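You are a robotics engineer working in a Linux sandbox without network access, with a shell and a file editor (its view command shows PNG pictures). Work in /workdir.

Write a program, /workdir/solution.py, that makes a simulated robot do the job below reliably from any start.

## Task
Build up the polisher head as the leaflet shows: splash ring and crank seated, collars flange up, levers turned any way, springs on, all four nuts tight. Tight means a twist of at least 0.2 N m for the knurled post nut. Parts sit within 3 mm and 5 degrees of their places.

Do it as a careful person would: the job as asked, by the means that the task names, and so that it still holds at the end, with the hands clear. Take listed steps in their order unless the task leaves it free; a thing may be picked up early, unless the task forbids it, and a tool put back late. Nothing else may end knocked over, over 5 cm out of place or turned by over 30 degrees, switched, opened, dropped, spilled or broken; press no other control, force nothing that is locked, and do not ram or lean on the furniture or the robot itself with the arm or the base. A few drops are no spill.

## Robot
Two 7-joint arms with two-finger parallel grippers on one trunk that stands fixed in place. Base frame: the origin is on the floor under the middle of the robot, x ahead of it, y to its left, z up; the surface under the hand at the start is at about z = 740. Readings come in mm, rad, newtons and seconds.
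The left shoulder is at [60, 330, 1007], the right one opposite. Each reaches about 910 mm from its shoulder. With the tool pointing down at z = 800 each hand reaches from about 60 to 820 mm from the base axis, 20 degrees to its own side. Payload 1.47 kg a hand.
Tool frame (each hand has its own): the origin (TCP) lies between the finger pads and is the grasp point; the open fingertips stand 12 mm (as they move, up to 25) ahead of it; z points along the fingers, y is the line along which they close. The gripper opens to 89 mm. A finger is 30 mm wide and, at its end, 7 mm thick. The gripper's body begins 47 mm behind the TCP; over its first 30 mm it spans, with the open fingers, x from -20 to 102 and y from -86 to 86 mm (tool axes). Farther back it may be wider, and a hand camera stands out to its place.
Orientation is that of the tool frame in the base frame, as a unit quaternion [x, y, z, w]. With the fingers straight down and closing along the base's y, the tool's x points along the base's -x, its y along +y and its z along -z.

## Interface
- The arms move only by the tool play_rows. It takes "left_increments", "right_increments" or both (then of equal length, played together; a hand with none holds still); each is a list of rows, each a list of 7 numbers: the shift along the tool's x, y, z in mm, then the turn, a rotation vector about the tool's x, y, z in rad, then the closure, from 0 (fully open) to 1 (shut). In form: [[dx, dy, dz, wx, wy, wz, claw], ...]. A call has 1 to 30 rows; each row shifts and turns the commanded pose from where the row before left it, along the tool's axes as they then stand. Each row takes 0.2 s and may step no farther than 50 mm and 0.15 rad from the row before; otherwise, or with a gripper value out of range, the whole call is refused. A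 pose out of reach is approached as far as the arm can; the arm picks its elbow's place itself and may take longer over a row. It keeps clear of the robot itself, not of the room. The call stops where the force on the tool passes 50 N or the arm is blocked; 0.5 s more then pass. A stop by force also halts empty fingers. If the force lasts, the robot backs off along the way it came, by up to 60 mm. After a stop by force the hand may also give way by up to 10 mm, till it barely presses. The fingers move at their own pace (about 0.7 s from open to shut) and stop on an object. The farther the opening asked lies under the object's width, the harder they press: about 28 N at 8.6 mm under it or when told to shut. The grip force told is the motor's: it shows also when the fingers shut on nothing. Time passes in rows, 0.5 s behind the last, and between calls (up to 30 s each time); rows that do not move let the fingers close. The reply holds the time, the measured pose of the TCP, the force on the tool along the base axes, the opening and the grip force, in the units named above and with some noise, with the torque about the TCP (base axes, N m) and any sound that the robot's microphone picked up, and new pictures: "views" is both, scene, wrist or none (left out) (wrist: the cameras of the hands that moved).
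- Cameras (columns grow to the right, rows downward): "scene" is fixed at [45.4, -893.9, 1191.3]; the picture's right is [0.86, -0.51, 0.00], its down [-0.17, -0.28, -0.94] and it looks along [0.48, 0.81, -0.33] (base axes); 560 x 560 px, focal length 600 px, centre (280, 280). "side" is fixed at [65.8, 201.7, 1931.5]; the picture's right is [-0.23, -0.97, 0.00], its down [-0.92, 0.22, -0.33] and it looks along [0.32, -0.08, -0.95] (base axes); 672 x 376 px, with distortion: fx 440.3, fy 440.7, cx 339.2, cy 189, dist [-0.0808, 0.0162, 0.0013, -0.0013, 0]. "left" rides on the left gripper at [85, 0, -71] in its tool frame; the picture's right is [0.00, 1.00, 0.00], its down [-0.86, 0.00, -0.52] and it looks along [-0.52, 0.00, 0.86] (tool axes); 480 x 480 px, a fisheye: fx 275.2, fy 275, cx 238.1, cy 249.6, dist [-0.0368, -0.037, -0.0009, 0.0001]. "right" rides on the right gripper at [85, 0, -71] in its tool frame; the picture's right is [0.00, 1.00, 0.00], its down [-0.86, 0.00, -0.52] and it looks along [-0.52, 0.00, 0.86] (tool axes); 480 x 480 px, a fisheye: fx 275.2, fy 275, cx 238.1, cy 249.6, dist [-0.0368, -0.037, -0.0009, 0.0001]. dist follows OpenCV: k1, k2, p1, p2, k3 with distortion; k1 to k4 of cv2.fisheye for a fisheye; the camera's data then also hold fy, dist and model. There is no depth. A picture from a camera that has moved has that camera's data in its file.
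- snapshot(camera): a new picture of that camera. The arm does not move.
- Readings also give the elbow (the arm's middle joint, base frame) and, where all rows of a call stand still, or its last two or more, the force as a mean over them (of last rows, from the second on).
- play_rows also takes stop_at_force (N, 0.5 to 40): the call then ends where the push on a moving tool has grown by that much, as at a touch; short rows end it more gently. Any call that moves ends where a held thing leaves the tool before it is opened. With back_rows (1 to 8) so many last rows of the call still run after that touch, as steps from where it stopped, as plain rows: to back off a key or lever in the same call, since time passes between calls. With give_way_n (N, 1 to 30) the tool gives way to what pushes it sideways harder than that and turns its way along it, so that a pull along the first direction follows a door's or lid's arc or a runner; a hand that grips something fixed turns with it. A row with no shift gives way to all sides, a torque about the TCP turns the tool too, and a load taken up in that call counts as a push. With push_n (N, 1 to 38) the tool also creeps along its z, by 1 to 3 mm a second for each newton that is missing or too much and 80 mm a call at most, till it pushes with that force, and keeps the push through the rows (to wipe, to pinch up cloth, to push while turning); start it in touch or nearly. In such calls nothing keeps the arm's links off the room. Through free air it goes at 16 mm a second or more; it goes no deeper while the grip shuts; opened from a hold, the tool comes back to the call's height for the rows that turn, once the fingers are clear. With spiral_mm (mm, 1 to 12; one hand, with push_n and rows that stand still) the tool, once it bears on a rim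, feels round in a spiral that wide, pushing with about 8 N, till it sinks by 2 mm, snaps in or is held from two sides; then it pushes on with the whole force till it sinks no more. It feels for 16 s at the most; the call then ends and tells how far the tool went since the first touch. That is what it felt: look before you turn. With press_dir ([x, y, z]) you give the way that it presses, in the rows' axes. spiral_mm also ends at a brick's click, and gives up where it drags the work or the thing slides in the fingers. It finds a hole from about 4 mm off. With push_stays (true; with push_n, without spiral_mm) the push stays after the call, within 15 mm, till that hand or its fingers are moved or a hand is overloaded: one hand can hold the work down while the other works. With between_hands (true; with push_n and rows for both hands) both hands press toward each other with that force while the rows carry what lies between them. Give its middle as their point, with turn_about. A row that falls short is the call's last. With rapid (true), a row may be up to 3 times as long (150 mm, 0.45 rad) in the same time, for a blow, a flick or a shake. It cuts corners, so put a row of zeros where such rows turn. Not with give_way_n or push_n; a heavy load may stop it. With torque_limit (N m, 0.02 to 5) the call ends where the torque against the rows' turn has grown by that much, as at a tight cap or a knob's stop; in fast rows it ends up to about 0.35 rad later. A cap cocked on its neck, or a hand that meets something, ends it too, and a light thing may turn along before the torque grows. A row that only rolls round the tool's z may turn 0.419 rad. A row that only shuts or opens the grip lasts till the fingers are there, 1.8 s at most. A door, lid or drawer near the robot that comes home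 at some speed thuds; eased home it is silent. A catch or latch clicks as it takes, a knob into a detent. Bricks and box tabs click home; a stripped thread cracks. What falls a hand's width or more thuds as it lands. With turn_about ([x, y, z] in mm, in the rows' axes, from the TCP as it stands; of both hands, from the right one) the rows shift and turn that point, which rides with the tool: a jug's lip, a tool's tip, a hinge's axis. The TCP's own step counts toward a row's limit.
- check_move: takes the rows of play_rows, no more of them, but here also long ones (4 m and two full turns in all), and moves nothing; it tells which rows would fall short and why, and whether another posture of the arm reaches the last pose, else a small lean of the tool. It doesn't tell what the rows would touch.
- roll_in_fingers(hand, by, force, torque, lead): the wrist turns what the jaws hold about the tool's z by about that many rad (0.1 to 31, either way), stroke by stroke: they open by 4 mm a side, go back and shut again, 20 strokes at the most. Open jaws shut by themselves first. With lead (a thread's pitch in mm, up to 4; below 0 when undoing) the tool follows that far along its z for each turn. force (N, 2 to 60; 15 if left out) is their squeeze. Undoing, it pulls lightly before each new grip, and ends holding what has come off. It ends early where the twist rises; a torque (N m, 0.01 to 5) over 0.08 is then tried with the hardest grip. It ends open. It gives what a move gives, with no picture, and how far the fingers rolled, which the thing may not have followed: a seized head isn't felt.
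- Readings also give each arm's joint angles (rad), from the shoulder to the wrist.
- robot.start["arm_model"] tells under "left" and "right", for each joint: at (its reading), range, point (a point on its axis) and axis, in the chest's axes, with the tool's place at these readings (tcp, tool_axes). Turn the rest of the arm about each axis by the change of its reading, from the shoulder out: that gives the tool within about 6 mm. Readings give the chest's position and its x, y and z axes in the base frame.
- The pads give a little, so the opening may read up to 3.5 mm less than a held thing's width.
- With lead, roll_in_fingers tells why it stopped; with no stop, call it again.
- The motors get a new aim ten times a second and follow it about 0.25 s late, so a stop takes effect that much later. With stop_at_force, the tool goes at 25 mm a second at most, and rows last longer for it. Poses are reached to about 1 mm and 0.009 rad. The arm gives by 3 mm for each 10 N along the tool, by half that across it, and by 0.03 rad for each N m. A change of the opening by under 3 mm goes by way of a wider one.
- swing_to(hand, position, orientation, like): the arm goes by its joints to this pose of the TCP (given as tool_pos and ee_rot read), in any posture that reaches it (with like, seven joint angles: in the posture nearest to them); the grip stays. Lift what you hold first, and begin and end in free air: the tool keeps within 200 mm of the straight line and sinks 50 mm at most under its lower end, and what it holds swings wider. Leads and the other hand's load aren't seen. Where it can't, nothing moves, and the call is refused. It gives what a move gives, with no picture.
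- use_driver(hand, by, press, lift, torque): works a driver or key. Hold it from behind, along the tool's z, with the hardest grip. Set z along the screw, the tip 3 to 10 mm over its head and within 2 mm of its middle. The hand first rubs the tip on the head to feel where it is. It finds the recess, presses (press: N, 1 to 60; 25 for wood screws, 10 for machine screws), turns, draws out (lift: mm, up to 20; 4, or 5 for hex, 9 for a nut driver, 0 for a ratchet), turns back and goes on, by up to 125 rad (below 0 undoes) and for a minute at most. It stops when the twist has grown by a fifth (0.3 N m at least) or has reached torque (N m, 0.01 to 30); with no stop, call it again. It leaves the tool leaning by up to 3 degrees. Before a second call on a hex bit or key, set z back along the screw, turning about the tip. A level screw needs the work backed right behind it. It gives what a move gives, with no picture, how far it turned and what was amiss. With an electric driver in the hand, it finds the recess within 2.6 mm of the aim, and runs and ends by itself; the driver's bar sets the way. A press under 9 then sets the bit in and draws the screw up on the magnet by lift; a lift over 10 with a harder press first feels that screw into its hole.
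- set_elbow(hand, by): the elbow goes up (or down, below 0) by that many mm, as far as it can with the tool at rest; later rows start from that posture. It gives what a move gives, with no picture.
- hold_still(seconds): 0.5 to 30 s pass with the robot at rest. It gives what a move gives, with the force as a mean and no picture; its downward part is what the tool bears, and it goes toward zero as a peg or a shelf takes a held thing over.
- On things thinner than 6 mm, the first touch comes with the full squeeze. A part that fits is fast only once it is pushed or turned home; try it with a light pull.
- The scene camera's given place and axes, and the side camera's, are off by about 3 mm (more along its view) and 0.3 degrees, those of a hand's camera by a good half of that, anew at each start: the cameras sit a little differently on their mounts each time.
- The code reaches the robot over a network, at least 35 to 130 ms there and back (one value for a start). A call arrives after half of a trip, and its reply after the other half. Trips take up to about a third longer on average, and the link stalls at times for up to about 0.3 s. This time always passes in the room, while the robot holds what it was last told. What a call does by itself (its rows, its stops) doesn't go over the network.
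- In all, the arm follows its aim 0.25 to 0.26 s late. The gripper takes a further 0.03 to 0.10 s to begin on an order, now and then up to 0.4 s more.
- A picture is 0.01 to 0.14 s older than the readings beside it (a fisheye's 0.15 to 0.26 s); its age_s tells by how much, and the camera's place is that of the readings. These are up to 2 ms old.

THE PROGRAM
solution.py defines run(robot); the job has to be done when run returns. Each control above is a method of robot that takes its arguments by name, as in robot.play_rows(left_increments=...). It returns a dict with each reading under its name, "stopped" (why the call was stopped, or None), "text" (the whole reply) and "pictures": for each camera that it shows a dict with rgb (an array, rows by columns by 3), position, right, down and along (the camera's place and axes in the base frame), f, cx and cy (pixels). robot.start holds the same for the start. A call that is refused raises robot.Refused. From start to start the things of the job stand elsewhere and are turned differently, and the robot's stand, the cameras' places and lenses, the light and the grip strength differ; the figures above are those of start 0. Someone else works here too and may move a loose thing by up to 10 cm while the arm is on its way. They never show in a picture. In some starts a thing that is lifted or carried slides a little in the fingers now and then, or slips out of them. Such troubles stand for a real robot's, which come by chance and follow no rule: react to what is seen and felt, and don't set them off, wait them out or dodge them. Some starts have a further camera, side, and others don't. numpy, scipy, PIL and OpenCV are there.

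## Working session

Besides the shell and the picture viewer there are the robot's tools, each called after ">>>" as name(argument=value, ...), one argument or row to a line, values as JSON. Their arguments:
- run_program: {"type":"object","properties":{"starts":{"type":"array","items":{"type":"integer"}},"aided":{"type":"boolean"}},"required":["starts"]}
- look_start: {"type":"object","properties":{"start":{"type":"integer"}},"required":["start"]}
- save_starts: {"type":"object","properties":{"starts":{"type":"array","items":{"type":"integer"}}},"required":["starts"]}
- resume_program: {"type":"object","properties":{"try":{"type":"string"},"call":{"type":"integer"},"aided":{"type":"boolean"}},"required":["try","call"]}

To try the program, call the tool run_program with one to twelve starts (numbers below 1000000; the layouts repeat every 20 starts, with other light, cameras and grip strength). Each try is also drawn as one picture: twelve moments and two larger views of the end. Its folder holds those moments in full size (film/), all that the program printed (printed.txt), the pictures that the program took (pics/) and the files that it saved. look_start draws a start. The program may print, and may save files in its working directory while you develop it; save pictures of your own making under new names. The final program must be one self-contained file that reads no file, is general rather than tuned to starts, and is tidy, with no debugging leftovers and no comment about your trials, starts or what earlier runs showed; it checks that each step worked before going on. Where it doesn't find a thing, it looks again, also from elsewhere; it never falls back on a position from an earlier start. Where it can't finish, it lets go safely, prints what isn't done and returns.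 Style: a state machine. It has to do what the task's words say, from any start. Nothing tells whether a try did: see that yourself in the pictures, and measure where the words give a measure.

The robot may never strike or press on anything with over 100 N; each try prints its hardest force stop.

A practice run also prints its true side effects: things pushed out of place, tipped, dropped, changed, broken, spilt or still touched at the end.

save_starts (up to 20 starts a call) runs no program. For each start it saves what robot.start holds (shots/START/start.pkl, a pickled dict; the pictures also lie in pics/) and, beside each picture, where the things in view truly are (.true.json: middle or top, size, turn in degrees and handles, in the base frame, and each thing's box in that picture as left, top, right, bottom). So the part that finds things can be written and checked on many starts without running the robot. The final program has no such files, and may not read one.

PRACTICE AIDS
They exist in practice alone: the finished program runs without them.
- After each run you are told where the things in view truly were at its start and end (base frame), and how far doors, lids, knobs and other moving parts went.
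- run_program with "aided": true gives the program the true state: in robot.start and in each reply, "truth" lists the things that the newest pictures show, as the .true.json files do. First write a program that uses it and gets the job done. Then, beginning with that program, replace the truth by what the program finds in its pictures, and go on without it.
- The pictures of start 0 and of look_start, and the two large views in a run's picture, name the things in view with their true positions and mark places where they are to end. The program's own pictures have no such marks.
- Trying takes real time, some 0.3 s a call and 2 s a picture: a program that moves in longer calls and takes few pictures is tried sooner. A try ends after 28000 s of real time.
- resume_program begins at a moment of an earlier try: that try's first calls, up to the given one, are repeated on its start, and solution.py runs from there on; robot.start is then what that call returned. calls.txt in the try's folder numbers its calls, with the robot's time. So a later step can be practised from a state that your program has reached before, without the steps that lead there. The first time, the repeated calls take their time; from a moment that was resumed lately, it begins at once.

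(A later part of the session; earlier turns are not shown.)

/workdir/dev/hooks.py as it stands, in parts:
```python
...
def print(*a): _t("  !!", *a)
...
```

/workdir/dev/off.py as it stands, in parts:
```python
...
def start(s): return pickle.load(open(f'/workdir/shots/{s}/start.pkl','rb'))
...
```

```bash
cd /workdir; cat src/f_arm.py src/g_plan.py
```

```text
# ---------------------------------------------------------------- the arms

class Trouble(Exception):
    """A step did not work."""


def facing_down(position, yaw):
    return Pose(position, turn("z", yaw) @ DOWN)


def lean_and_yaw(R):
    """Splits a tool's rotation into a lean from straight down (rotation vector) and a yaw."""
    lean = tipped(-UP, R[:, 2])
    return Rotation.from_matrix(lean).as_rotvec(), heading((lean.T @ R @ DOWN)[:, 0])


class Arm:
    """One arm with its gripper and camera.

    The wrist's swing is the tool's yaw counted from where the camera faces the arm's own shoulder;
    the last joint covers it from about 0 to 360 degrees and cannot go round.
    """

    OPEN, REACH, WRIST_LIMIT = 89.0, 628.0, 2.6

    def __init__(self, robot, name):
        self.robot, self.name, self.side = robot, name, 1 if name == "left" else -1
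        start = robot.start
        self.shoulder = np.add(start["chest position"], start["arm_model"][name]["point"][0] @ np.array(start["chest axes"]))
        self.claw, self.mount_error = 0.0, np.zeros(3)
        self.read(start)

    def read(self, reply):
        self.reply = reply
        self.pose = Pose(reply[self.name + "_tool_pos"], Rotation.from_quat(reply[self.name + "_ee_rot"]).as_matrix())
        self.gap = reply[self.name + "_finger_gap"]
        self.wrist = reply[self.name + "_joint angles"][6]

    def view(self, reply=None):
        """The picture of a reply, by default the last."""
        reply = reply or self.reply
        tool = Pose(reply[self.name + "_tool_pos"], Rotation.from_quat(reply[self.name + "_ee_rot"]).as_matrix())
        return View(reply["pictures"][self.name], tool, reply[self.name + "_finger_gap"], self.mount_error)

    # Where the arm can go.

    def swing(self, pose):
        swing = self.side * (lean_and_yaw(pose.R)[1] - heading(pose.p - self.shoulder)) % 360
        if pose is self.pose:
            swing += 360 * round((np.degrees(self.wrist) + 180 - swing) / 360)
        return swing

    def swung(self, position, swing):
        """The pose straight down over a point with this swing."""
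        return facing_down(position, heading(np.subtract(position, self.shoulder)) + self.side * swing)

    def stretch(self, pose):
        """How far the arm has to reach for a pose, as a share of what it can."""
        flange, along = pose.backed(247).p - self.shoulder, pose.R[:, 2]
        return np.linalg.norm(flange - 76 * unit(flange - (flange @ along) * along)) / self.REACH

    def reaches(self, pose):
        return self.stretch(pose) < 1 and 20 < self.swing(pose) < 340

    def path(self, start, goal, step=40.0, angle=0.14):
        """Poses from start to goal, no more than a step (mm) and an angle (rad) apart."""
        (lean0, _), (lean1, _) = lean_and_yaw(start.R), lean_and_yaw(goal.R)
        swing0, swing1 = self.swing(start), self.swing(goal)

        def at(t):
            level = self.swung(start.p + t * (goal.p - start.p), swing0 + t * (swing1 - swing0))
            return Pose(level.p, Rotation.from_rotvec(lean0 + t * (lean1 - lean0)).as_matrix() @ level.R)

        probes = Rotation.from_matrix([at(t).R for t in np.linspace(0, 1, 13)])
        turning = 12 * (probes[:-1].inv() * probes[1:]).magnitude().max()
        count = int(max(np.linalg.norm(goal.p - start.p) / step, turning / angle)) + 1
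        return [at(t) for t in np.linspace(0, 1, count + 1)[1:]]

    def rows(self, waypoints, step=40.0, angle=0.14):
        """The rows that lead through the waypoints, with a pause at each."""
        rows, last = [], self.pose
        for waypoint in waypoints:
            for pose in self.path(last, waypoint, step, angle):
                move = last.inverse() @ pose
                rows.append([*move.p.tolist(), *Rotation.from_matrix(move.R).as_rotvec().tolist(), self.claw])
                last = pose
            rows.append(self.still())
            last = waypoint
        return rows

    def can_follow(self, waypoints):
        rows = [row for row in self.rows(waypoints, 400.0, 1.2) if any(row[:6])]
        try:
            return self.name + " hand would fall short" not in self.robot.check_move(**{self.name + "_increments": rows})
        except self.robot.Refused:
            return False

    # Moving.

    def still(self):
        return [0.0] * 6 + [self.claw]

    def play(self, rows, look=False, **options):
        """Plays any number of rows; returns why they were stopped, or None."""
        calls = [rows[i:i + 30] for i in range(0, len(rows), 30)]
        for call in calls:
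            views = "wrist" if look and call is calls[-1] else "none"
            self.read(self.robot.play_rows(**{self.name + "_increments": call}, views=views, **options))
            if self.reply["stopped"]:
                break
        return self.reply["stopped"]

    def move(self, *waypoints, look=False, step=40.0):
        """Goes through free air; with look, returns the view from the last waypoint."""
        stopped = self.play(self.rows(waypoints, step) + [self.still()] * look, look)
        if stopped or np.linalg.norm(self.pose.p - waypoints[-1].p) > 12:
            raise Trouble(f"the {self.name} hand did not get to its aim: {stopped}")
        return self.view() if look else None

    def home_in(self, goal, tolerance=0.6):
        """Corrects small errors by shifts alone, since turns bring new ones."""
        for _ in range(4):
            if flat_distance(self.pose.p, goal.p) < tolerance:
                break
            self.move(Pose(goal.p, self.pose.R))

    def feel(self, goal, force=6.0, step=3.0):
        """Goes slowly to the goal; True if a touch ends the move."""
        return bool(self.play(self.rows([goal], step)[:-1], stop_at_force=force))

    def set_gap(self, gap):
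        """Sets the opening that the next rows ask for."""
        self.claw = float(np.clip(1 - gap / self.OPEN, 0, 1))

    def grip(self, gap):
        self.set_gap(gap)
        self.play([self.still()])

    def roll(self, angle, advance=0.0, **options):
        """Rolls about the tool's z (rad) while going this far along it; returns why it was stopped, or None."""
        count = int(abs(angle) / 0.41) + 1
        return self.play([[0.0, 0.0, advance / count, 0.0, 0.0, angle / count, self.claw]] * count, **options)

    def roll_room(self, direction):
        """How far (rad) the wrist can still roll clockwise (1) or counter-clockwise (-1)."""
        return max(self.WRIST_LIMIT + direction * self.side * self.wrist, 0.0)


def gripper_boxes(gap):
    """Lower and upper corners of boxes round the gripper (tool frame); all but the fingers have a margin."""
    half, tip = gap / 2, fingertip(gap)
    knuckle_y, knuckle_z = np.interp(gap, [8, 40, 89], [56, 70, 86]), np.interp(gap, [8, 40, 89], [-40, -47, -66])
    boxes = [((-30, -60, -90), (30, 60, -42)), ((-46, -60, -160), (46, 60, -90)), ((-52, -52, -300), (52, 52, -160)),
             ((66, -24, -104), (116, 24, -56)), ((20, -21, -140), (100, 21, -84)), ((-66, -26, -126), (-30, 26, -72))]
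    for x, y0, y1, z0, z1 in ((15, half, half + 7.5, tip - 42, tip), (9.5, half, half + 14.2, tip - 52, tip - 11),
                              (18, half + 3, half + 36, -90, tip - 44), (20, half + 3, knuckle_y + 5, -90, knuckle_z + 12)):
        boxes += [((-x, y0, z0), (x, y1, z1)), ((-x, -y1, z0), (x, -y0, z1))]
    return np.array(boxes, float)


def clearance(tool, boxes, obstacles=np.zeros((0, 3)), floor=BENCH):
    """The least distance from boxes that ride on the tool to the floor and to obstacle points within 30 mm."""
    centres, halves = boxes.mean(1), np.ptp(boxes, axis=1) / 2
    room = float((tool.apply(centres)[:, 2] - halves @ np.abs(tool.R[2])).min()) - floor
    points = tool.local(obstacles[obstacles[:, 2] > floor + room - 30])
    points = points[np.all((points > boxes[:, 0].min(0) - 30) & (points < boxes[:, 1].max(0) + 30), 1)]
    if len(points):
        beyond = np.maximum(np.abs(points[:, None] - centres) - halves, 0)
        room = min(room, float(np.sqrt(dot(beyond, beyond).min())))
    return room


# ---------------------------------------------------------------- planning a pick and place

LOOSE_TOP = BENCH + 36      # no loose part reaches higher, wherever it is moved
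MIN_ROOM, MAX_LEAN = 1.0, 56.0
CAMERA = (85.0, 0.0, -71.0)      # in the tool's frame


@dataclass
class Grip:
    pose: Pose           # of the tool in the part's frame
    width: float
    square: bool         # along the part's axis, so that it can be seated
    cost: float = 0.0


@dataclass
class Plan:
    arm: Arm
    grip: Grip
    opening: float
    goal: Pose           # of the part
    seats: bool          # the goal is the part's place on the head, not a spot on the mat


def grips(part):
    """The ways to take hold of a part."""
    kind = part.kind
    above = fingertip(kind.width) - kind.depth
    if kind is RING:
        return [Grip(Pose(R=turn("z", a)) @ Pose([0, y, above], DOWN), kind.width, True) for a in range(0, 360, 15) for y in (-86.3, 86.3)]
    if kind is LEVER:
        return handle_grips() + [Grip(facing_down([0, 0, above + higher], a + b), kind.width, True, abs(b) / 10 + higher)
                                 for a in (0, 180) for b in (0, -20, 20) for higher in (0, 4)]
    # The crank's turn is seen best when its pin lies in line with the camera.
    square = [Grip(facing_down([0, 0, above], a), kind.width, True, 6 * kind.keyed * abs(np.sin(np.radians(a))))
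              for a in range(0, 360, 15) if part.pose.tilt < 30]
    return square + corner_grips(part)


def handle_grips():
    """Grips on the bulb of a lever's handle, from all round."""
    bulb = HANDLE @ Pose([0, 0, 39], turn("y", -90))
    return [Grip(bulb @ Pose(R=turn("x", roll) @ turn("z", a) @ DOWN @ turn("y", pitch)) @ Pose([aside, 0, -19]), 13.5, False,
                 abs(pitch) / 5 + abs(aside) / 2)
            for roll in range(0, 360, 8) for a in (0, 180) for pitch in (0, -25, 25, -50, 50) for aside in (0, -9, 9)]


def corner_grips(part):
    """Leaning grips, with the corners of the pads, across a round part that has fallen over or stands close to something."""
    kind, found = part.kind, []
    below = np.r_[part.pose.apply([0, 0, -kind.height / 2])[:2], part.points[:, 2].min() + 2]
    yaws = heading(part.pose.R[:, 2]) + np.array([0, 180]) if 30 < part.pose.tilt < 150 else range(0, 360, 20)
    for yaw, pitch, back in itertools.product(yaws, (-50, -40, -25, 25, 40, 50), (3, 8)):
        R = turn("z", yaw) @ DOWN @ turn("y", pitch)
        corner = R @ [15 * -np.sign(R[2, 0]), 0, fingertip(kind.width)]
        tool = Pose(below - back * unit(R[:, 2] * [1, 1, 0]) - corner, R)
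        found.append(Grip(part.pose.inverse() @ tool, kind.width, False, back / 4))
    return found


def release_gap(grip, opening):
    return opening if grip.square else grip.width + 8


def hover_over(tool, gap):
    """Where the hand waits and looks before it goes down to this pose."""
    hover = tool.backed(25)
    lowest = min(hover.apply(box_corners(15, gap / 2 + 8, 0, fingertip(gap)))[:, 2])
    return hover.backed(max(LOOSE_TOP + 6 - lowest, 0) / -tool.R[2, 2])


def entry_height(kind):
    """The height of a part's top face when it hangs just over what it goes onto."""
    return {RING: STUB_TOP, CRANK: STUB_TOP}.get(kind, POST_TIP) + kind.height + 12


def hides(obstacles, eye, part):
    """Whether anything stands between the camera and the part."""
    sight = part.pose.p - eye
    share = (obstacles - eye) @ sight / (sight @ sight)
    off = np.linalg.norm(obstacles - eye - share[:, None] * sight, axis=1)
    return bool(np.any((share > 0) & (share < 0.97) & (off < min(part.kind.radius, 20) * share)))


class Planner:
    """Finds an arm, a grip and a goal for one part."""

    def __init__(self, bench, arms, part):
        self.bench, self.arms, self.part = bench, arms, part
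        self.obstacles = bench.obstacles(part)
        self.checks = 0

    def plan(self):
        """Straight to a seat if that can be done, else to a spot on the mat from where it can; None if neither."""
        options = grips(self.part)
        square = self.picks(grip for grip in options if grip.square)
        plan = self.search(square, self.seat_places) or self.search(square, self.mat_places)
        return plan or self.search(self.picks(grip for grip in options if not grip.square), self.mat_places)

    def search(self, picks, places):
        self.checks = 0
        return next(filter(None, (self.first_workable(*pick, places) for pick in picks)), None)

    def picks(self, options):
        """Arm, grip and opening of each way to pick the part up without touching anything else, best first."""
        near, found = self.obstacles[np.linalg.norm(self.obstacles - self.part.pose.p, axis=1) < 400], []
        for grip in options:
            tool = self.part.pose @ grip.pose
            if angle_between(tool.R[:, 2], -UP) > MAX_LEAN:
                continue
            arms = [arm for arm in self.arms if arm.reaches(tool) and arm.stretch(tool.shifted(110 * UP)) < 1]
            for slack in (13.0, 8.0, 5.0) if arms else ():
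                boxes, hover = gripper_boxes(grip.width + slack), hover_over(tool, grip.width + slack)
                if all(clearance(pose, boxes, near) >= MIN_ROOM for pose in (tool, tool.backed(12), hover, hover.shifted(40 * UP))):
                    room = min(clearance(pose, boxes, near, BENCH - 10) for pose in (tool, hover))
                    cost = grip.cost + max(7 - room, 0) + (13 - slack) / 2 + 4 * hides(near, hover.apply(CAMERA), self.part)
                    cost += sum(8 for R in self.part.bad_grips if np.trace(R.T @ tool.R) > 2.85)
                    found += [(cost + self.turning(arm, arm.pose, tool) + self.tipping(grip), arm, grip, grip.width + slack) for arm in arms]
                    break
        return [pick[1:] for pick in sorted(found, key=lambda pick: pick[0])]

    def tipping(self, grip):
        """Leaning grips cost more, the farther the hand has to lean to stand the part up."""
        return 0.0 if grip.square else angle_between(grip.pose.R[:, 2], -UP) / 3

    @staticmethod
    def turning(arm, start, goal):
        return abs(arm.swing(goal) - arm.swing(start)) / 90 + max(abs(arm.swing(goal) - 180) - 130, 0) / 20

    def first_workable(self, arm, grip, opening, places):
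        tool = self.part.pose @ grip.pose
        seats = places == self.seat_places
        boxes = gripper_boxes(release_gap(grip, opening))
        for goal in places(arm, grip):
            there = goal @ grip.pose
            over = there.shifted((entry_height(self.part.kind) - goal.p[2] if seats else 60) * UP)
            if self.checks >= 10:
                break
            if arm.reaches(there) and arm.reaches(over) and all(
                    clearance(pose, boxes, self.obstacles) >= MIN_ROOM for pose in (there, over, there.shifted(15 * UP))):
                self.checks += 1
                if arm.can_follow([hover_over(tool, opening), tool, tool.shifted(120 * UP), over.shifted(20 * UP), there]):
                    return Plan(arm, grip, opening, goal, seats)
                break
        return None

    def seat_places(self, arm, grip):
        """The empty seats within reach, those that the other arm cannot serve first, each at the best turns."""
        kind, start = self.part.kind, self.part.pose @ grip.pose
        seats = [seat for seat in self.bench.seats(kind) if grip.square and serves(arm, seat)]
        for seat in sorted(seats, key=lambda seat: (sum(serves(a, seat) for a in self.arms), -seat.p[0])):
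            goals = [seat @ Pose(R=turn("z", yaw)) for yaw in ([0] if kind is CRANK else range(0, 360, 15))]
            yield from sorted(goals, key=lambda goal: self.turning(arm, start, goal @ grip.pose) + self.awkwardness(goal, grip))

    def awkwardness(self, goal, grip):
        """The ring is best held halfway between two posts; a lever's handle is least in the way over the plate."""
        if self.part.kind is RING:
            return 4 * abs(np.sin(np.radians(2 * heading(self.bench.plate.local((goal @ grip.pose).p)))))
        if self.part.kind is LEVER:
            return max(abs(wrap(goal.yaw - heading(self.bench.plate.p - goal.p))) - 45, 0) / 8
        return 0.0

    def mat_places(self, arm, grip):
        """Free spots from where an arm can go on to a seat, with the part as near to upright as the grip allows."""
        stance = self.stance(grip)
        start = self.part.pose @ grip.pose
        spots = (spot for spot in self.spots if serves(arm, Pose(spot), 0.97) and flat_distance(spot, arm.shoulder) > 230)
        for spot in itertools.islice(spots, 0, 40 if stance else 0, 5):
            goals = [Pose(spot, turn("z", yaw)) @ stance for yaw in range(0, 360, 20)]
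            yield from sorted(goals, key=lambda goal: self.turning(arm, start, goal @ grip.pose))

    def spots(self):
        """The free spots that an arm with an empty seat in its reach can serve, best first."""
        helpers = [arm for arm in self.arms if any(serves(arm, seat) for seat in self.bench.seats(self.part.kind))]
        spots, spare = self.bench.free_spots(self.part)
        costs = np.linalg.norm(spots - self.part.pose.p, axis=1) / 6 - np.minimum(spare, 50) + 60 * (spots[:, 0] > self.bench.plate.p[0] + 100)
        return [spot for spot in spots[np.argsort(costs)] if any(serves(arm, Pose(spot), 0.95) for arm in helpers or self.arms)]

    def stance(self, grip):
        """The pose, over a spot, in which the part is let go: as near to standing as the hand can get it. None if too far."""
        kind, boxes = self.part.kind, gripper_boxes(grip.width + 8)
        axis = unit(np.cross(grip.pose.R[:, 2], -UP))
        leans = [0] if grip.square else [0, 12, 24, 34, 60, 90]
        pitches = [kind.rests[0][1]] + [0, -12] * (kind is LEVER and not grip.square)
        options = []
        for lean, pitch in itertools.product(leans, pitches):
            R = turn("y", pitch) @ Rotation.from_rotvec(axis * lean, degrees=True).as_matrix()
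            pose = Pose([*(-R @ middle_of(kind))[:2], -(kind.skin[0] @ R[2]).min()], R)
            tool = pose @ grip.pose
            fall = max(MIN_ROOM + 0.5 - clearance(tool, boxes, floor=0.0), 0)
            if fall < 5 and angle_between(tool.R[:, 2], -UP) < MAX_LEAN:
                options.append((lean / 5 + abs(pitch - pitches[0]) / 5 + fall, pose.shifted(fall * UP)))
        return min(options, key=lambda option: option[0])[1] if options else None


def serves(arm, place, limit=1.0):
    """Whether the arm can work straight down at a place, and over it."""
    return arm.stretch(facing_down([*place.p[:2], POST_TIP + 70], 0)) < limit
```

```bash
cd /workdir; cat src/h_job.py; cat dev/hooks.py dev/build.sh
```

```text
# ---------------------------------------------------------------- the job

SURVEY_HEIGHT = 1025.0
SURVEY = {"left": [(380, 500), (400, 180), (600, 400)], "right": [(380, -430), (400, -130), (600, -250)]}
PARKING = {"left": (330, 560, SURVEY_HEIGHT), "right": (330, -520, SURVEY_HEIGHT)}
PITCH, TIGHT = 1.25, 0.32        # the posts' thread (mm) and the twist that the nuts are given (N m)
THREAD_RUN = 7.0                 # how far a nut goes down from where its thread takes
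MAX_TROUBLES, MAX_SEARCHES, MAX_FAILURES, MAX_STEPS = 25, 4, 4, 600


class Job:
    """The state machine: each state is a method that returns the next one, or None at the end."""

    def __init__(self, robot):
        self.robot = robot
        self.arms = [Arm(robot, "right"), Arm(robot, "left")]
        self.arm = None          # the arm at work; the other one is parked
        self.bench = None
        self.part = self.plan = None
        self.held = None         # the pose of the part in the tool's frame while it is in the fingers
        self.loose_nuts = []     # on their posts, but not tight
        self.searches = self.troubles = self.seatings = 0

    def run(self):
        state = self.survey
        for _ in range(MAX_STEPS):
            try:
                state = state()
            except (Trouble, self.robot.Refused) as trouble:
                print(f"{state.__name__}: {trouble}")
                self.troubles += 1
                state = self.recover if self.troubles < MAX_TROUBLES + 4 else None
            if state is None:
                break
        self.finish()

    # Getting about.

    def use(self, arm):
        if self.arm not in (None, arm):
            self.park()
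        self.arm = arm

    def park(self):
        arm = self.arm
        self.travel(arm.swung(PARKING[arm.name], np.clip(arm.swing(arm.pose), 30, 330)))

    def travel(self, goal, look=False):
        """Takes the working hand up, over everything and down to the goal."""
        arm = self.arm
        if self.bench is None:
            return arm.move(goal, look=look)
        obstacles = self.bench.obstacles(self.part)
        boxes = np.concatenate([gripper_boxes(arm.gap), gripper_boxes(arm.OPEN * (1 - arm.claw) if self.held is None else arm.gap)])
        if self.held:
            points = self.held.apply(self.part.kind.skin[0])
            boxes = np.concatenate([boxes, [[points.min(0), points.max(0)]]])
        for height, detour in itertools.product((0, 850, 890, 915, 940, 980, 1030, 1080), (False, True)):
            up, over = (pose.at_height(max(height, pose.p[2])) for pose in (arm.pose, goal))
            route = [up if height > arm.pose.p[2] else arm.pose, over]
            if detour:
                halfway = (up.p + over.p) / 2
                route.insert(1, arm.swung([min(halfway[0], self.bench.plate.p[0]), *halfway[1:]], (arm.swing(up) + arm.swing(over)) / 2))
            poses = [route[0]] + [pose for a, b in zip(route, route[1:]) for pose in arm.path(a, b, 15.0, 0.15)]
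            margin = np.clip(3 + max(flat_distance(up.p, over.p), abs(arm.swing(up) - arm.swing(over))) / 3, 3, 15)
            if all(clearance(pose, boxes, obstacles, LOOSE_TOP) >= margin for pose in poses):
                break
        else:
            raise Trouble("there is no free way")
        if over.p[2] > goal.p[2]:
            route.append(goal)
        return arm.move(*[pose for pose in route if pose is not arm.pose], look=look)

    def look_round(self, arm, spots):
        """The replies, with pictures, from high over these spots."""
        self.use(arm)
        arm.set_gap(arm.OPEN)
        replies = []
        for x, y in spots:
            swing = max(-arm.side * heading([x - arm.shoulder[0], y - arm.shoulder[1]]), 15)
            self.travel(arm.swung([x, y, SURVEY_HEIGHT], swing), look=True)
            replies.append(arm.reply)
        return replies

    # Finding things.

    def survey(self):
        """Calibrates the cameras and finds the fixtures and the parts."""
        self.searches += 1
        if self.searches > MAX_SEARCHES:
            return None
        self.arm = self.arms[1]
        self.park()
        views = []
        for arm in self.arms:
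            replies = self.look_round(arm, self.search_spots(arm))
            arm.mount_error = np.zeros(3)
            error, share = mount_error([arm.view(reply) for reply in replies])
            arm.mount_error = error * (share > 0.5)
            views += [arm.view(reply) for reply in replies]
        plate = find_plate(views)
        plate = plate and refine_plate(views, plate)
        if plate is None:
            print("the plate was not found")
            return self.survey
        chart = Chart(views, BENCH, ("grey", "mat"))
        self.bench = Bench(plate, find_strip(views), find_leaflet(chart, plate), find_outline(chart))
        while views:
            self.bench.update(views.pop())
        self.searches = 0
        return self.measure_plate

    def search_spots(self, arm):
        """Each further search looks from other places."""
        shift = [(0, 0), (-70, -60), (-20, 70), (-100, 30)][(self.searches - 1) % 4]
        return np.add(SURVEY[arm.name], shift)

    def measure_plate(self):
        """Two close views from opposite sides, so that the camera's errors cancel."""
        plate = self.bench.plate
        self.use(min(self.arms, key=lambda arm: flat_distance(arm.shoulder, plate.p)))
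        self.arm.set_gap(self.arm.OPEN)
        poses = sorted((facing_down([*plate.p[:2], 950], plate.yaw + yaw) for yaw in (-90, 90)), key=self.arm.swing)
        plate = refine_plate([self.travel(pose, look=True) for pose in poses], plate)
        if plate is None:
            raise Trouble("the plate is not where it seemed to be")
        self.bench.plate = plate
        return self.choose

    def search(self):
        """Looks for missing parts of the kind that is due."""
        self.searches += 1
        if self.searches > MAX_SEARCHES:
            return None
        for arm in sorted(self.arms, key=lambda arm: arm is not self.arm):
            for spot in self.search_spots(arm):
                view = arm.view(*self.look_round(arm, [spot]))
                self.bench.forget(view)
                self.bench.update(view)
                if self.candidates():
                    return self.choose
        return self.search

    def due(self):
        return next((kind for kind in KINDS if self.bench.seats(kind)), None)

    def candidates(self):
        return [part for part in self.bench.loose if part.kind is self.due() and part.failures < MAX_FAILURES]

    def choose(self):
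        """Takes the part next that can go to a seat most directly."""
        self.part = None
        if self.due() is None or self.troubles >= MAX_TROUBLES:
            return None
        if not self.candidates():
            return self.search
        seats = self.bench.seats(self.due())

        def cost(part):
            arms = [arm for arm in self.arms if serves(arm, part.pose)]
            shares = [sum(serves(a, seat) for a in self.arms) for seat in seats if any(serves(arm, seat) for arm in arms)]
            return (part.failures, len(arms) + min(shares) if shares else 9, flat_distance(part.pose.p, self.arm.pose.p))

        self.part = min(self.candidates(), key=cost)
        return self.approach if self.part.inspected or (self.part.kind is not LEVER and self.part.pose.tilt < 1) else self.inspect

    def inspect(self):
        """Two views from side by side tell how a part lies."""
        part = self.part
        middle = part.points.mean(0)
        arm = min(self.arms, key=lambda arm: arm.stretch(facing_down(middle, 0)) - 0.15 * (arm is self.arm and serves(arm, part.pose)))
        self.use(arm)
        arm.set_gap(arm.OPEN)
        obstacles, boxes = self.bench.obstacles(), gripper_boxes(arm.OPEN)

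        def stations(height, swing):
            pose = arm.swung([*middle[:2], height], swing)
            return [pose @ Pose([0, y, 0]) for y in (-60, 60)]

        options = [(height, swing) for height in (905, 950, 1000) for swing in sorted(range(30, 331, 30), key=lambda s: abs(s - arm.swing(arm.pose)))]
        poses = next((poses for poses in itertools.starmap(stations, options) if all(
            arm.reaches(pose) and clearance(pose, boxes, obstacles) > 15 and not hides(
                self.bench.fixture_points(), pose.apply(CAMERA), part) for pose in poses)), None)
        if poses is None:
            poses = stations(1000, 30)
        views = [self.travel(pose, look=True) for pose in sorted(poses, key=lambda pose: flat_distance(pose.p, arm.pose.p))]
        if self.bench.inspect(part, views):
            return self.approach
        part.failures += 1
        self.bench.loose.remove(part)
        self.bench.update(views[-1])
        return self.choose

    # Picking up.

    def approach(self):
        """Plans the move, goes over the part and measures it once more."""
        part = self.part
        self.plan = plan = Planner(self.bench, self.arms, part).plan()
        if plan is None:
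            print(f"no way was found to pick up a {part.kind.name}")
            part.failures += 1
            part.inspected = False
            return self.inspect if part.failures < MAX_FAILURES else self.choose
        self.use(plan.arm)
        self.arm.set_gap(plan.opening)
        tool = part.pose @ plan.grip.pose
        self.bench.update(self.travel(hover_over(tool, plan.opening), look=True))
        if part not in self.bench.loose:
            print(f"a {part.kind.name} is not where it was")
            return self.choose
        now = part.pose @ plan.grip.pose
        if np.linalg.norm(now.p - tool.p) > 8 or clearance(now, gripper_boxes(plan.opening), self.bench.obstacles(part)) < 0.3:
            part.failures += 0.5
            return self.approach
        return self.grasp

    def grasp(self):
        arm, part, plan = self.arm, self.part, self.plan
        tool = part.pose @ plan.grip.pose
        part.bad_grips += (tool.R,)
        arm.move(tool.backed(np.linalg.norm(arm.pose.p - tool.p)))
        if arm.feel(tool, step=5.0) and np.linalg.norm(arm.pose.p - tool.p) > 2.5:
            raise Trouble(f"the fingers met something on the way to a {part.kind.name}")
        arm.grip(0)
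        if not self.holding():
            raise Trouble(f"the fingers closed to {arm.gap} mm, not on a {part.kind.name}")
        self.held = arm.pose.inverse() @ part.pose
        self.held.p[1] = plan.grip.pose.inverse().p[1]
        self.bench.loose.remove(part)
        self.seatings, part.bad_grips = 0, ()
        arm.move(arm.pose.backed(22), step=8.0)
        return self.carry

    def holding(self):
        width = self.plan.grip.width
        return (width - 3.5 if self.plan.grip.square else 0.6 * width) < self.arm.gap < width + 3.5

    def carry(self):
        """Takes the part over its goal and measures how it sits in the fingers."""
        arm, plan, kind = self.arm, self.plan, self.part.kind
        lift = entry_height(kind) - plan.goal.p[2] if plan.seats else 45
        view = self.travel((plan.goal @ self.held.inverse()).shifted(lift * UP), look=True)
        if not self.holding():
            raise Trouble(f"the {kind.name} slipped")
        self.measure_hold(view)
        if plan.seats:
            return self.seat
        self.bench.update(view, Part(kind, arm.pose @ self.held))
        return self.set_down

    def measure_hold(self, view):
        """Corrects the part's pose in the fingers if the picture shows that it has slid down or tipped."""
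        kind, expected, axes = self.part.kind, view.tool @ self.held, view.tool.R
        matcher = part_matcher(kind, view, expected)
        near, near_score = refine([matcher], expected, [0.4, 0.4, 0.4, 0, 0, 5 * kind.keyed], axes, stiffness=3.0)
        sigma = [0, 0.4, 3, 1.5, 5 * (kind not in (SPRING, NUT)), 5 * kind.keyed] if self.plan.grip.square else [1, 1, 3, 6, 10, 3]
        fits = [refine([matcher], expected.shifted(-sag * UP), sigma, axes, stiffness=2.0, rounds=18) for sag in (0, 5)]
        slid, slid_score = max(fits, key=lambda fit: fit[1])
        if slid_score > 1.15 * near_score + 10 or self.seatings:
            expected = slid
        elif kind is CRANK:
            expected = Pose(expected.p, near.R)
        self.held = view.tool.inverse() @ expected

    # Putting down.

    def above_goal(self):
        """How far the held part is above its goal."""
        return (self.arm.pose @ self.held).p[2] - self.plan.goal.p[2]

    def is_down(self):
        """Whether the held part is so far into its place that nothing can hold it up any more."""
        return self.above_goal() < {RING: 3.0, CRANK: 3.0, NUT: THREAD_RUN + 3.0}.get(self.part.kind, 8.0)

    def seat(self):
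        """Lowers the part into its place by touch."""
        arm, plan, kind = self.arm, self.plan, self.part.kind
        if kind is not CRANK:
            carried = (arm.pose @ self.held).R
            plan.goal = Pose(plan.goal.p, tipped(carried[:, 2], UP) @ carried)
        start, over = arm.pose, (plan.goal @ self.held.inverse()).at_height(arm.pose.p[2])
        arm.move(over)
        foot = self.held.apply([0, 0, -kind.height])
        arm.home_in(Pose(over.apply(foot) - arm.pose.R @ foot, arm.pose.R))
        arm.feel(arm.pose.shifted(-(self.above_goal() + 4) * UP))
        for attempt in range(3):
            if self.is_down() or not self.holding():
                break
            arm.play([arm.still()] * 2, push_n=9, spiral_mm=2.5 + 1.2 * attempt)
            for angle in np.multiply((1, -2, 1), 0.08 + 0.06 * attempt) if kind is CRANK else ():
                if not self.is_down():
                    arm.play([[0, 0, 0, 0, 0, angle / 12, arm.claw]] * 12, push_n=8, torque_limit=0.15)
        if not self.holding():
            raise Trouble(f"the {kind.name} slipped")
        if not self.is_down():
            self.seatings += 1
            if self.seatings > 2:
                raise Trouble(f"the {kind.name} does not go into its place")
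            arm.move(arm.pose.at_height(start.p[2]), step=5.0)
            return self.carry
        self.part.pose = plan.goal
        return self.run_down if kind is NUT else self.let_go

    def wind_back(self, height):
        """Turns the open hand back for a new stroke and centres it on the nut."""
        arm = self.arm
        arm.grip(self.plan.opening)
        arm.roll(-arm.roll_room(-1))
        arm.move(facing_down([*self.part.pose.p[:2], height], lean_and_yaw(arm.pose.R)[1]))

    def run_down(self):
        """Spins the nut down its thread with long strokes of the wrist."""
        arm, turned = self.arm, 0.0
        top, self.held = arm.pose.p[2], None
        while turned < 60:
            angle, before = max(arm.roll_room(1), 0.1), arm.wrist
            stopped = arm.roll(angle, angle * PITCH / (2 * np.pi) + (turned < 6), torque_limit=0.25)
            turned += abs(arm.wrist - before) + 0.1
            self.wind_back(top - min(turned * PITCH / (2 * np.pi), THREAD_RUN))
            if stopped and turned > 25:
                break
            arm.grip(0)
            if not self.holding():
                raise Trouble("the nut did not stay on its post")
        return self.tighten

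    def tighten(self):
        """Turns the nut with a hard grip until the wrist feels the twist."""
        arm, height = self.arm, self.arm.pose.p[2]
        for _ in range(4):
            arm.read(self.robot.roll_in_fingers(hand=arm.name, by=3, force=50, torque=TIGHT, lead=PITCH))
            if "torque asked" in (arm.reply["stopped"] or ""):
                return self.let_go
            self.wind_back(height)
        self.loose_nuts.append(self.part)
        return self.let_go

    def let_go(self):
        """Opens the fingers, draws back and sees, or else feels, that the part stays in its place."""
        arm, part = self.arm, self.part
        arm.grip(self.plan.opening)
        self.held, down = None, arm.pose
        clear = down.at_height(max(down.p[2] + 30, POST_TIP + 40 if part.kind.count == 4 else 0))
        if not shows(arm.move(clear, step=15.0, look=True), part):
            arm.feel(down, step=5.0)
            arm.grip(0)
            there = self.holding() and arm.pose.p[2] < down.p[2] + 3
            arm.grip(self.plan.opening)
            arm.move(clear, step=15.0)
            if not there:
                raise Trouble(f"the {part.kind.name} did not stay in its place")
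        self.bench.placed.append(part)
        print(f"the {part.kind.name} is in place")
        self.searches = 0
        return self.choose

    def set_down(self):
        """Stands the part on the mat, for another grip or for the other arm."""
        arm, part, plan = self.arm, self.part, self.plan
        gap = release_gap(plan.grip, plan.opening)
        to_mat = Part(part.kind, arm.pose @ self.held).points[:, 2].min() - BENCH
        down = min(to_mat + 2, clearance(arm.pose, gripper_boxes(gap)) - MIN_ROOM)
        end = arm.pose.shifted(-down * UP)
        if not arm.feel(end.shifted(6 * UP), step=5.0):
            arm.feel(end, force=3.0, step=1.5)
        if arm.pose.p[2] > end.p[2] + 8:
            raise Trouble("the spot on the mat is not free")
        pose = arm.pose @ self.held
        arm.grip(gap)
        self.held = None
        rest = turn("y", part.kind.rests[0][1])
        part.pose = self.bench.settled(part.kind, Pose(pose.p, tipped(pose.R @ rest[2], UP) @ pose.R))
        part.seen_from, part.inspected = np.inf, False
        part.failures += 0.5
        self.bench.loose.append(part)
        arm.move(hover_over(arm.pose, gap), step=8.0)
        return self.choose

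    # When something goes wrong.

    def recover(self):
        """Frees the hand and takes up the job again."""
        arm, part = self.arm, self.part
        if self.bench is None:
            return self.survey
        arm.play([arm.still()] * 3)
        if self.held and self.holding():
            arm.move(arm.pose.at_height(max(arm.pose.p[2], entry_height(part.kind) + 20)), step=10.0)
            places = Planner(self.bench, self.arms, part).mat_places(arm, self.plan.grip)
            self.plan.seats = False
            self.plan.goal = next((goal for goal in places if arm.reaches(goal @ self.plan.grip.pose)), None)
            return self.plan.goal and self.carry
        self.held = None
        if part:
            part.failures += 1
            part.inspected = False
        if arm.pose.p[2] < POST_TIP + 40:
            arm.grip(max(arm.gap, self.plan.opening if self.plan else 0))
            arm.move(hover_over(arm.pose, arm.gap), step=10.0)
        self.travel(arm.pose.at_height(max(arm.pose.p[2], 930)))
        arm.set_gap(arm.OPEN)
        self.bench.update(self.travel(arm.swung([*arm.pose.p[:2], 960], np.clip(arm.swing(arm.pose), 30, 330)), look=True))
        return self.choose

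    def finish(self):
        """Puts down what is still held, takes the hands clear and reports."""
        arm = self.arm
        try:
            if self.held and self.holding():
                arm.feel(arm.pose.at_height(BENCH + 25))
                arm.grip(self.plan.opening)
                self.held = None
            self.park()
        except (Trouble, self.robot.Refused) as trouble:
            print(f"finish: {trouble}")
        left = ["everything"] if self.bench is None else [
            f"{len(self.bench.seats(kind))} x {kind.name} to put on" for kind in KINDS if self.bench.seats(kind)]
        left += [f"{len(self.loose_nuts)} x nut to tighten"] * bool(self.loose_nuts)
        print("not done: " + ", ".join(left) if left else "the polisher head is built up")


def run(robot):
    Job(robot).run()


# ==== development hooks ====
import pickle as _pk, time as _tm, traceback as _tb, resource as _rs
np.set_printoptions(precision=1, suppress=True, linewidth=200)
_T = open("trace.txt", "w", buffering=1); _L = open("log.pkl", "wb"); _S = dict(clock=0.0, state="", n=0)
def _t(*a): __builtins__["print"](*a, file=_T) if isinstance(__builtins__, dict) else __builtins__.print(*a, file=_T)
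def print(*a): _t("  !!", *a)
class _Proxy:
    def __init__(s, r): s.r = r; s.start = r.start; s.Refused = r.Refused; s.job = None
    def __getattr__(s, name):
        def call(**k):
            rep = getattr(s.r, name)(**k); _S["n"] += 1
            d = {a: b for a, b in rep.items() if a not in ("pictures",)}
            d["pictures"] = {c: dict(p, rgb=cv2.imencode(".png", p["rgb"])[1]) for c, p in (rep.get("pictures") or {}).items()}
            j = s.job
            _pk.dump(dict(n=_S["n"], state=_S["state"], name=name, args=k, reply=d, hand=j.arm and j.arm.name, kind=j.part and j.part.kind.name,
                          err={a.name: a.mount_error for a in j.arms}, held=j.held and (j.held.p, j.held.R), part=j.part and (j.part.pose.p, j.part.pose.R)), _L); _L.flush()
            if name == "check_move":
                if any("short" in a for a in rep): _t("    check:", rep["text"].replace("\n", " ")[:200])
                return rep
            _S["clock"] = rep["clock"]; h = j.arm.name
            opts = {a: b for a, b in k.items() if "incre" not in a and a not in ("views", "hand")}
            _t(f"    {_S['n']} {rep['clock']:.0f}s {h[0]} n{len(k.get(h + '_increments', []))}", opts or "", rep[h + "_tool_pos"], "F", rep[h + "_wrist_force"], "Tz", rep[h + "_wrist_torque"][2],
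               "g", rep[h + "_finger_gap"], "j7 %.1f" % rep[h + "_joint angles"][6], "PIC" if d["pictures"] else "", (rep["stopped"] or "")[:150])
            return rep
        return call
def _wrap(name):
    f = getattr(Job, name)
    def g(self):
        _S["state"] = name; c = _tm.process_time()
        p = self.part
        _t(f"{name} {_S['clock']:.0f}s", p.kind.name + f" {p.pose.p} tilt {p.pose.tilt:.0f} yaw {p.pose.yaw:.0f} f{p.failures}" if p and name != "choose" else "")
        if name == "choose" and self.bench:
            b = self.bench; pose = lambda q: q and (q.p, q.R)
            _pk.dump(dict(n=_S["n"], bench=dict(plate=pose(b.plate), strip=pose(b.strip), leaflet=pose(b.leaflet), outline=b.outline,
                     loose=[(q.kind.name, pose(q.pose)) for q in b.loose], placed=[(q.kind.name, pose(q.pose)) for q in b.placed])), _L)
        r = f(self)
        if name == "approach" and self.plan:
            q = self.plan; _t("  plan", q.arm.name, "seat" if q.seats else "MAT", q.goal.p, "tilt %.0f" % q.goal.tilt, "open", q.opening, "square", q.grip.square)
        if name == "carry" and self.held:
            n = self.plan.grip.pose.inverse(); _t("  held", self.held.p, "d", self.held.p - n.p, Rotation.from_matrix(self.held.R @ n.R.T).as_rotvec(degrees=True))
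        if name in ("survey", "measure_plate") and self.bench:
            b = self.bench; _t("  plate", b.plate.p.round(2).tolist(), "%.2f" % b.plate.yaw, [a.mount_error for a in self.arms], [sum(q.kind is k for q in b.loose) for k in KINDS])
        if _tm.process_time() - c > 2: _t("  cpu %.1f" % (_tm.process_time() - c))
        return r
    g.__name__ = name; setattr(Job, name, g)
for _n in "survey measure_plate search choose inspect approach grasp carry seat run_down tighten let_go set_down recover".split() + globals().get("_MORE", []):
    if hasattr(Job, _n): _wrap(_n)
def run(robot):
    t = _tm.time(); p = _Proxy(robot); p.job = Job(p)
    try: p.job.run()
    except Exception: _t(_tb.format_exc()); raise
    finally: _t("real %.0f cpu %.0f mem %d" % (_tm.time() - t, _tm.process_time(), _rs.getrusage(_rs.RUSAGE_SELF).ru_maxrss / 1000))
cd /workdir; cat src/*.py > main.py; cat main.py dev/hooks.py $1 > solution.py
```

```bash
cd /workdir; cat dev/off.py dev/ed.py dev/sum.sh dev/tr.sh dev/t13.py
```

```text
import sys;sys.path.insert(0,'/workdir')
from main import *
import pickle,json,glob
np.set_printoptions(precision=2,suppress=True,linewidth=200)
def tool(l,h): return Pose(l[h+'_tool_pos'],Rotation.from_quat(l[h+'_ee_rot']).as_matrix())
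def mkview(l,h,e=(0,0,0)): return View(l['pictures'][h],tool(l,h),l[h+'_finger_gap'],np.array(e,float))
def start(s): return pickle.load(open(f'/workdir/shots/{s}/start.pkl','rb'))
def runlog(n): return pickle.load(open(glob.glob(f'/workdir/runs/{n:03d}_*')[0]+'/log.pkl','rb'))
def save(n,rgb): cv2.imwrite('/workdir/view/'+n,np.clip(rgb,0,255).astype(np.uint8)[...,::-1])
def grid(ims,cols):
    H=max(i.shape[0] for i in ims);W=max(i.shape[1] for i in ims)
    ims=[cv2.copyMakeBorder(np.clip(i,0,255).astype(np.uint8),0,H-i.shape[0],0,W-i.shape[1],0) for i in ims]
    while len(ims)%cols: ims.append(ims[0]*0)
    return np.vstack([np.hstack(ims[i:i+cols]) for i in range(0,len(ims),cols)])
def classes(v):
    c=v.colours;o=np.zeros(v.rgb.shape)
    for k,col in dict(mat=(0,70,0),steel=(230,230,230),wood=(160,80,30),brass=(255,230,0),blue=(0,80,255),black=(-80,-200,-60)).items(): o+=c[k][...,None]*col
    return o
def rlog(n,s): return pickle.load(open(f'/workdir/runs/{n:03d}_start{s}/log.pkl','rb'))
def truths(L):
    T={}
    for t,h,l in L:
        for th in l.get('truth',[]): T[(th['name'],tuple(th['centre']))]=th
    return list(T.values())
CEN={'splash ring':(0,0,-8),'crank':(0,0,-1.5),'collar':(0,0,-15),'lever':(17,3,-5.8),'spring':(0,0,-9),'nut':(0,0,-8)}
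def report(parts,T):
    for p in sorted(parts,key=lambda p:KINDS.index(p.kind)):
        c=p.pose.apply(CEN[p.kind.name]); th=min(T,key=lambda t:np.linalg.norm(c-t['centre']))
        d=c-th['centre']
        print('%-7s'%p.kind.name[-6:],c,'r%.0f'%p.seen_from,'tilt %.0f'%p.pose.tilt, ('err',d,'tilt',th['tilt'],'dyaw %.1f'%wrap(p.pose.yaw-th['yaw']) if p.kind.keyed else '',th['name'][-6:]) if np.linalg.norm(d)<25 else '-')
def draw(im,v,part,f=1,o=(0,0),col=(255,0,0)):
    m=Matcher(part.kind,v,None,part.pose.p); uv,_,w=m.outline(part.pose.p[None],part.pose.R[None])
    for u in uv[0][w[0]>0.05]: cv2.circle(im,tuple(int(round(c)) for c in (u-o+.5)*f-.5),max(0,int(f//4)),col,-1)
def crop(v,part,n=110,f=2.4,text=''):
    c=np.round(v.project(part.points.mean(0))).astype(int); o=c-n//2
    im=np.pad(v.rgb,((300,300),(300,300),(0,0)))[o[1]+300:o[1]+300+n,o[0]+300:o[0]+300+n]
    im=cv2.resize(im,None,fx=f,fy=f,interpolation=cv2.INTER_CUBIC); draw(im,v,part,f,o)
    cv2.putText(im,text,(3,15),0,0.5,(255,255,0),1); return im
def mkbench(vs):
    p=find_plate(vs);p=refine_plate(vs,p);ch=Chart(vs,BENCH,('grey','mat'))
    return Bench(p,find_strip(vs),find_leaflet(ch,p),find_outline(ch))
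def hlog(n,s):
    """new-format log: (calls, benches)"""
    C=[];B=[]
    with open(f'/workdir/runs/{n:03d}_start{s}/log.pkl','rb') as f:
        while True:
            try: d=pickle.load(f)
            except Exception: break
            (B if 'bench' in d else C).append(d)
    return C,B
def hview(d,err=None):
    h=d['hand'];r=dict(d['reply']);p=r['pictures'][h]
    r['pictures']={h:dict(p,rgb=cv2.imdecode(p['rgb'],1))}
    return mkview(r,h,d['err'][h] if err is None else err)
KN={k.name:k for k in KINDS}
def hbench(B,n):
    d=[b for b in B if b['n']<=n][-1]['bench'];P=lambda q:q and Pose(*q)
    b=Bench(P(d['plate']),P(d['strip']),P(d['leaflet']),d['outline'])
    b.loose=[Part(KN[k],P(q)) for k,q in d['loose']];b.placed=[Part(KN[k],P(q)) for k,q in d['placed']]
    return b
def pics(C,state=None,kind=None): return [d for d in C if d['reply']['pictures'] and state in(None,d['state']) and kind in(None,d['kind'])]
class FakeRobot:
    Refused=ValueError
    def __init__(s,st): s.start=st
    def check_move(s,**k): return {}
def sub(f,a,b,n=1):
    p='/workdir/src/'+f; s=open(p).read(); assert s.count(a)>=1,(f,a); assert n==0 or s.count(a)==n,(f,a,s.count(a)); open(p,'w').write(s.replace(a,b))
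def between(f,a,b,new):
    p='/workdir/src/'+f; s=open(p).read(); i=s.index(a); j=s.index(b,i+1) if b else len(s); open(p,'w').write(s[:i]+new+s[j:])
#!/bin/sh
# sum.sh run : problems per start
for d in /workdir/runs/$(printf %03d $1)_start*; do echo "== ${d##*_} $(tail -1 $d/trace.txt)"
awk '/^    [0-9]/{n=$1} /!!/&&!/is in place/{sub(/ *!! /,""); printf "  @%s %s\n",n,substr($0,1,130)} /Traceback/{print "  CRASH"}' $d/trace.txt | uniq -f1 -c | sed 's/^ *//' | head -${2:-8}; done
#!/bin/sh
# tr.sh run start from to  (call numbers)
f=/workdir/runs/$(printf %03d $1)_start$2/trace.txt
awk -v a=$3 -v b=$4 '/^    [0-9]/{n=$1} n>=a&&n<=b' $f | sed "s/, / /g; s/  */ /g; s/'//g; s/stop_at_force/saf/; s/stopped in row/SR/; s/ (left hand)//; s/ (right hand)//; s/the force on the tool changed by as much.*/touch/; s/ j7 / j/" | cut -c1-${5:-150}
from off import *
b,e=pickle.load(open('/tmp/b10.pkl','rb'))
for p in b.loose: p.kind=KN[p.kind.name]
L=rlog(10,10);p=min(b.loose,key=lambda p:flat_distance(p.points.mean(0),(500,-190)))
b.inspect(p,[mkview(l,h,e[h]) for t,h,l in L if t.startswith('lever3')])
r=FakeRobot(start(10)); arms=[Arm(r,'right'),Arm(r,'left')];pl=Planner(b,arms,p)
print(p.pose.apply(HANDLE.apply([0,0,39])),b.pegs)
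pk=pl.picks(grips(p));print(len(pk))
for a,g,o in pk[:8]: print(a.name,o,(p.pose@g.pose).R[:,2],g.pose.R[:,2],pl.stance(g))
best=[]
for g in grips(p):
    t=p.pose@g.pose
    if angle_between(t.R[:,2],-UP)<56: best.append((clearance(t,gripper_boxes(g.width+7),pl.obstacles),t.R[:,2],t.R[:,0],g.square))
for x in sorted(best,key=lambda x:-x[0])[:5]: print(x)
out=[]
for g in grips(p):
    t=p.pose@g.pose
    if angle_between(t.R[:,2],-UP)<56:
        bx=gripper_boxes(g.width+5);q=t.local(pl.obstacles);dd=np.linalg.norm(np.maximum(np.abs(q[:,None]-bx.mean(1))-np.ptp(bx,axis=1)/2,0),axis=2);i,j=np.unravel_index(dd.argmin(),dd.shape)
        hv=hover_over(t,g.width+5)
        out.append((round(dd.min(),1),j,pl.obstacles[i],t.R[:,2],[round(clearance(x,bx,pl.obstacles),1) for x in (t,t.backed(12),hv,hv.shifted(40*UP))],[round(a.swing(t)) for a in arms]))
for x in sorted(out,key=lambda x:-x[0])[:12:2]: print(*x)
```

```bash
cd /workdir/dev; sh sum.sh 14 12; cat > t17.py <<'E'
from off import *
st=start(0)
for h in ('left','right'):
    m=st['arm_model'][h]; print(h,{k:np.array(v).tolist() for k,v in m.items()})
E
python t17.py
```

```text
== start10 real 905 cpu 52 mem 199
12   @246 no way was found to pick up a spring
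1   @277 not done: 1 x spring to put on, 4 x nut to put on
== start12 real 2412 cpu 39 mem 167
1   @208 a spring is not where it was
1   @617 the polisher head is built up
== start13 real 926 cpu 62 mem 200
1   @70 carry: the left hand did not get to its aim: stopped in row 7 (left hand): the held thing left the tool; the commanded pose is now
1   @180 carry: the right hand did not get to its aim: stopped in row 3 (right hand): the held thing left the tool; the commanded pose is n
1   @229 carry: the right hand did not get to its aim: stopped in row 1 (right hand): the held thing left the tool; the commanded pose is n
1   @326 carry: the right hand did not get to its aim: stopped in row 7 (right hand): the held thing left the tool; the commanded pose is n
12   @333 no way was found to pick up a lever
1   @360 not done: 1 x lever to put on, 4 x spring to put on, 4 x nut to put on
== start15 real 772 cpu 65 mem 203
1   @137 carry: the right hand did not get to its aim: stopped in row 8 (right hand): the held thing left the tool; the commanded pose is n
18   @142 no way was found to pick up a lever
1   @236 not done: 1 x lever to put on, 4 x spring to put on, 4 x nut to put on
== start18 real 2296 cpu 25 mem 200
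1   @157 carry: the right hand did not get to its aim: None
1   @458 not done: 1 x nut to tighten
== start2 real 192 cpu 13 mem 160
1   @53 not done: 1 x crank to put on, 4 x collar to put on, 4 x lever to put on, 4 x spring to put on, 4 x nut to put on
== start3 real 190 cpu 13 mem 160
1   @55 not done: 1 x crank to put on, 4 x collar to put on, 4 x lever to put on, 4 x spring to put on, 4 x nut to put on
== start5 real 2160 cpu 26 mem 165
1   @456 not done: 1 x nut to tighten
== start6 real 2152 cpu 25 mem 203
1   @505 the polisher head is built up
== start7 real 2048 cpu 35 mem 165
1   @36 a crank is not where it was
1   @44 carry: the left hand did not get to its aim: stopped in row 7 (left hand): the held thing left the tool; the commanded pose is now
4   @63 no way was found to pick up a collar
1   @501 the polisher head is built up
left {'at': [1.47393, -0.89483, -0.73845, 2.07677, -0.56671, 1.77256, -2.31082], 'range': [[-3.05433, 3.05433], [-2.02458, 2.05949], [-3.05433, 3.05433], [-0.05236, 3.15905], [-3.05433, 3.05433], [-1.65806, 3.10669], [-3.05433, 3.05433]], 'point': [[60.0, 330.0, 0.0], [60.0, 330.0, 0.0], [37.9, 557.5, 183.3], [75.4, 536.7, 213.6], [323.8, 327.1, 346.6], [323.8, 327.1, 346.6], [375.3, 271.1, 249.7]], 'axis': [[0.0, 0.0, -1.0], [0.9953, 0.0967, 0.0], [0.0754, -0.7764, -0.6257], [0.6953, 0.4907, -0.5251], [-0.6617, 0.7222, -0.2013], [0.7372, 0.6757, 0.0009], [-0.0013, 0.0001, 1.0]], 'slides': [False, False, False, False, False, False, False], 'tcp': [375.5, 271.1, 99.9], 'tool_axes': [[-1.0, -0.0019, -0.0013], [-0.0019, 1.0, -0.0001], [0.0013, -0.0001, -1.0]]}
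right {'at': [0.33266, 0.12182, 0.20403, 1.56242, -0.02513, 1.45979, -2.60316], 'range': [[-3.05433, 3.05433], [-2.02458, 2.05949], [-3.05433, 3.05433], [-0.05236, 3.15905], [-3.05433, 3.05433], [-1.65806, 3.10669], [-3.05433, 3.05433]], 'point': [[60.0, -330.0, 0.0], [60.0, -330.0, 0.0], [93.7, -318.4, 290.8], [138.4, -291.6, 284.6], [439.1, -114.5, 323.6], [439.1, -114.5, 323.6], [504.3, -75.5, 226.6]], 'axis': [[0.0, 0.0, 1.0], [-0.3266, 0.9452, 0.0], [0.1149, 0.0397, 0.9926], [-0.5099, 0.8599, 0.0246], [0.8534, 0.5093, -0.1107], [-0.5125, 0.8587, -0.0003], [0.0001, -0.0002, -1.0]], 'slides': [False, False, False, False, False, False, False], 'tcp': [504.4, -75.6, 76.8], 'tool_axes': [[-1.0, 0.0004, -0.0001], [0.0004, 1.0, -0.0002], [0.0001, -0.0002, -1.0]]}
```

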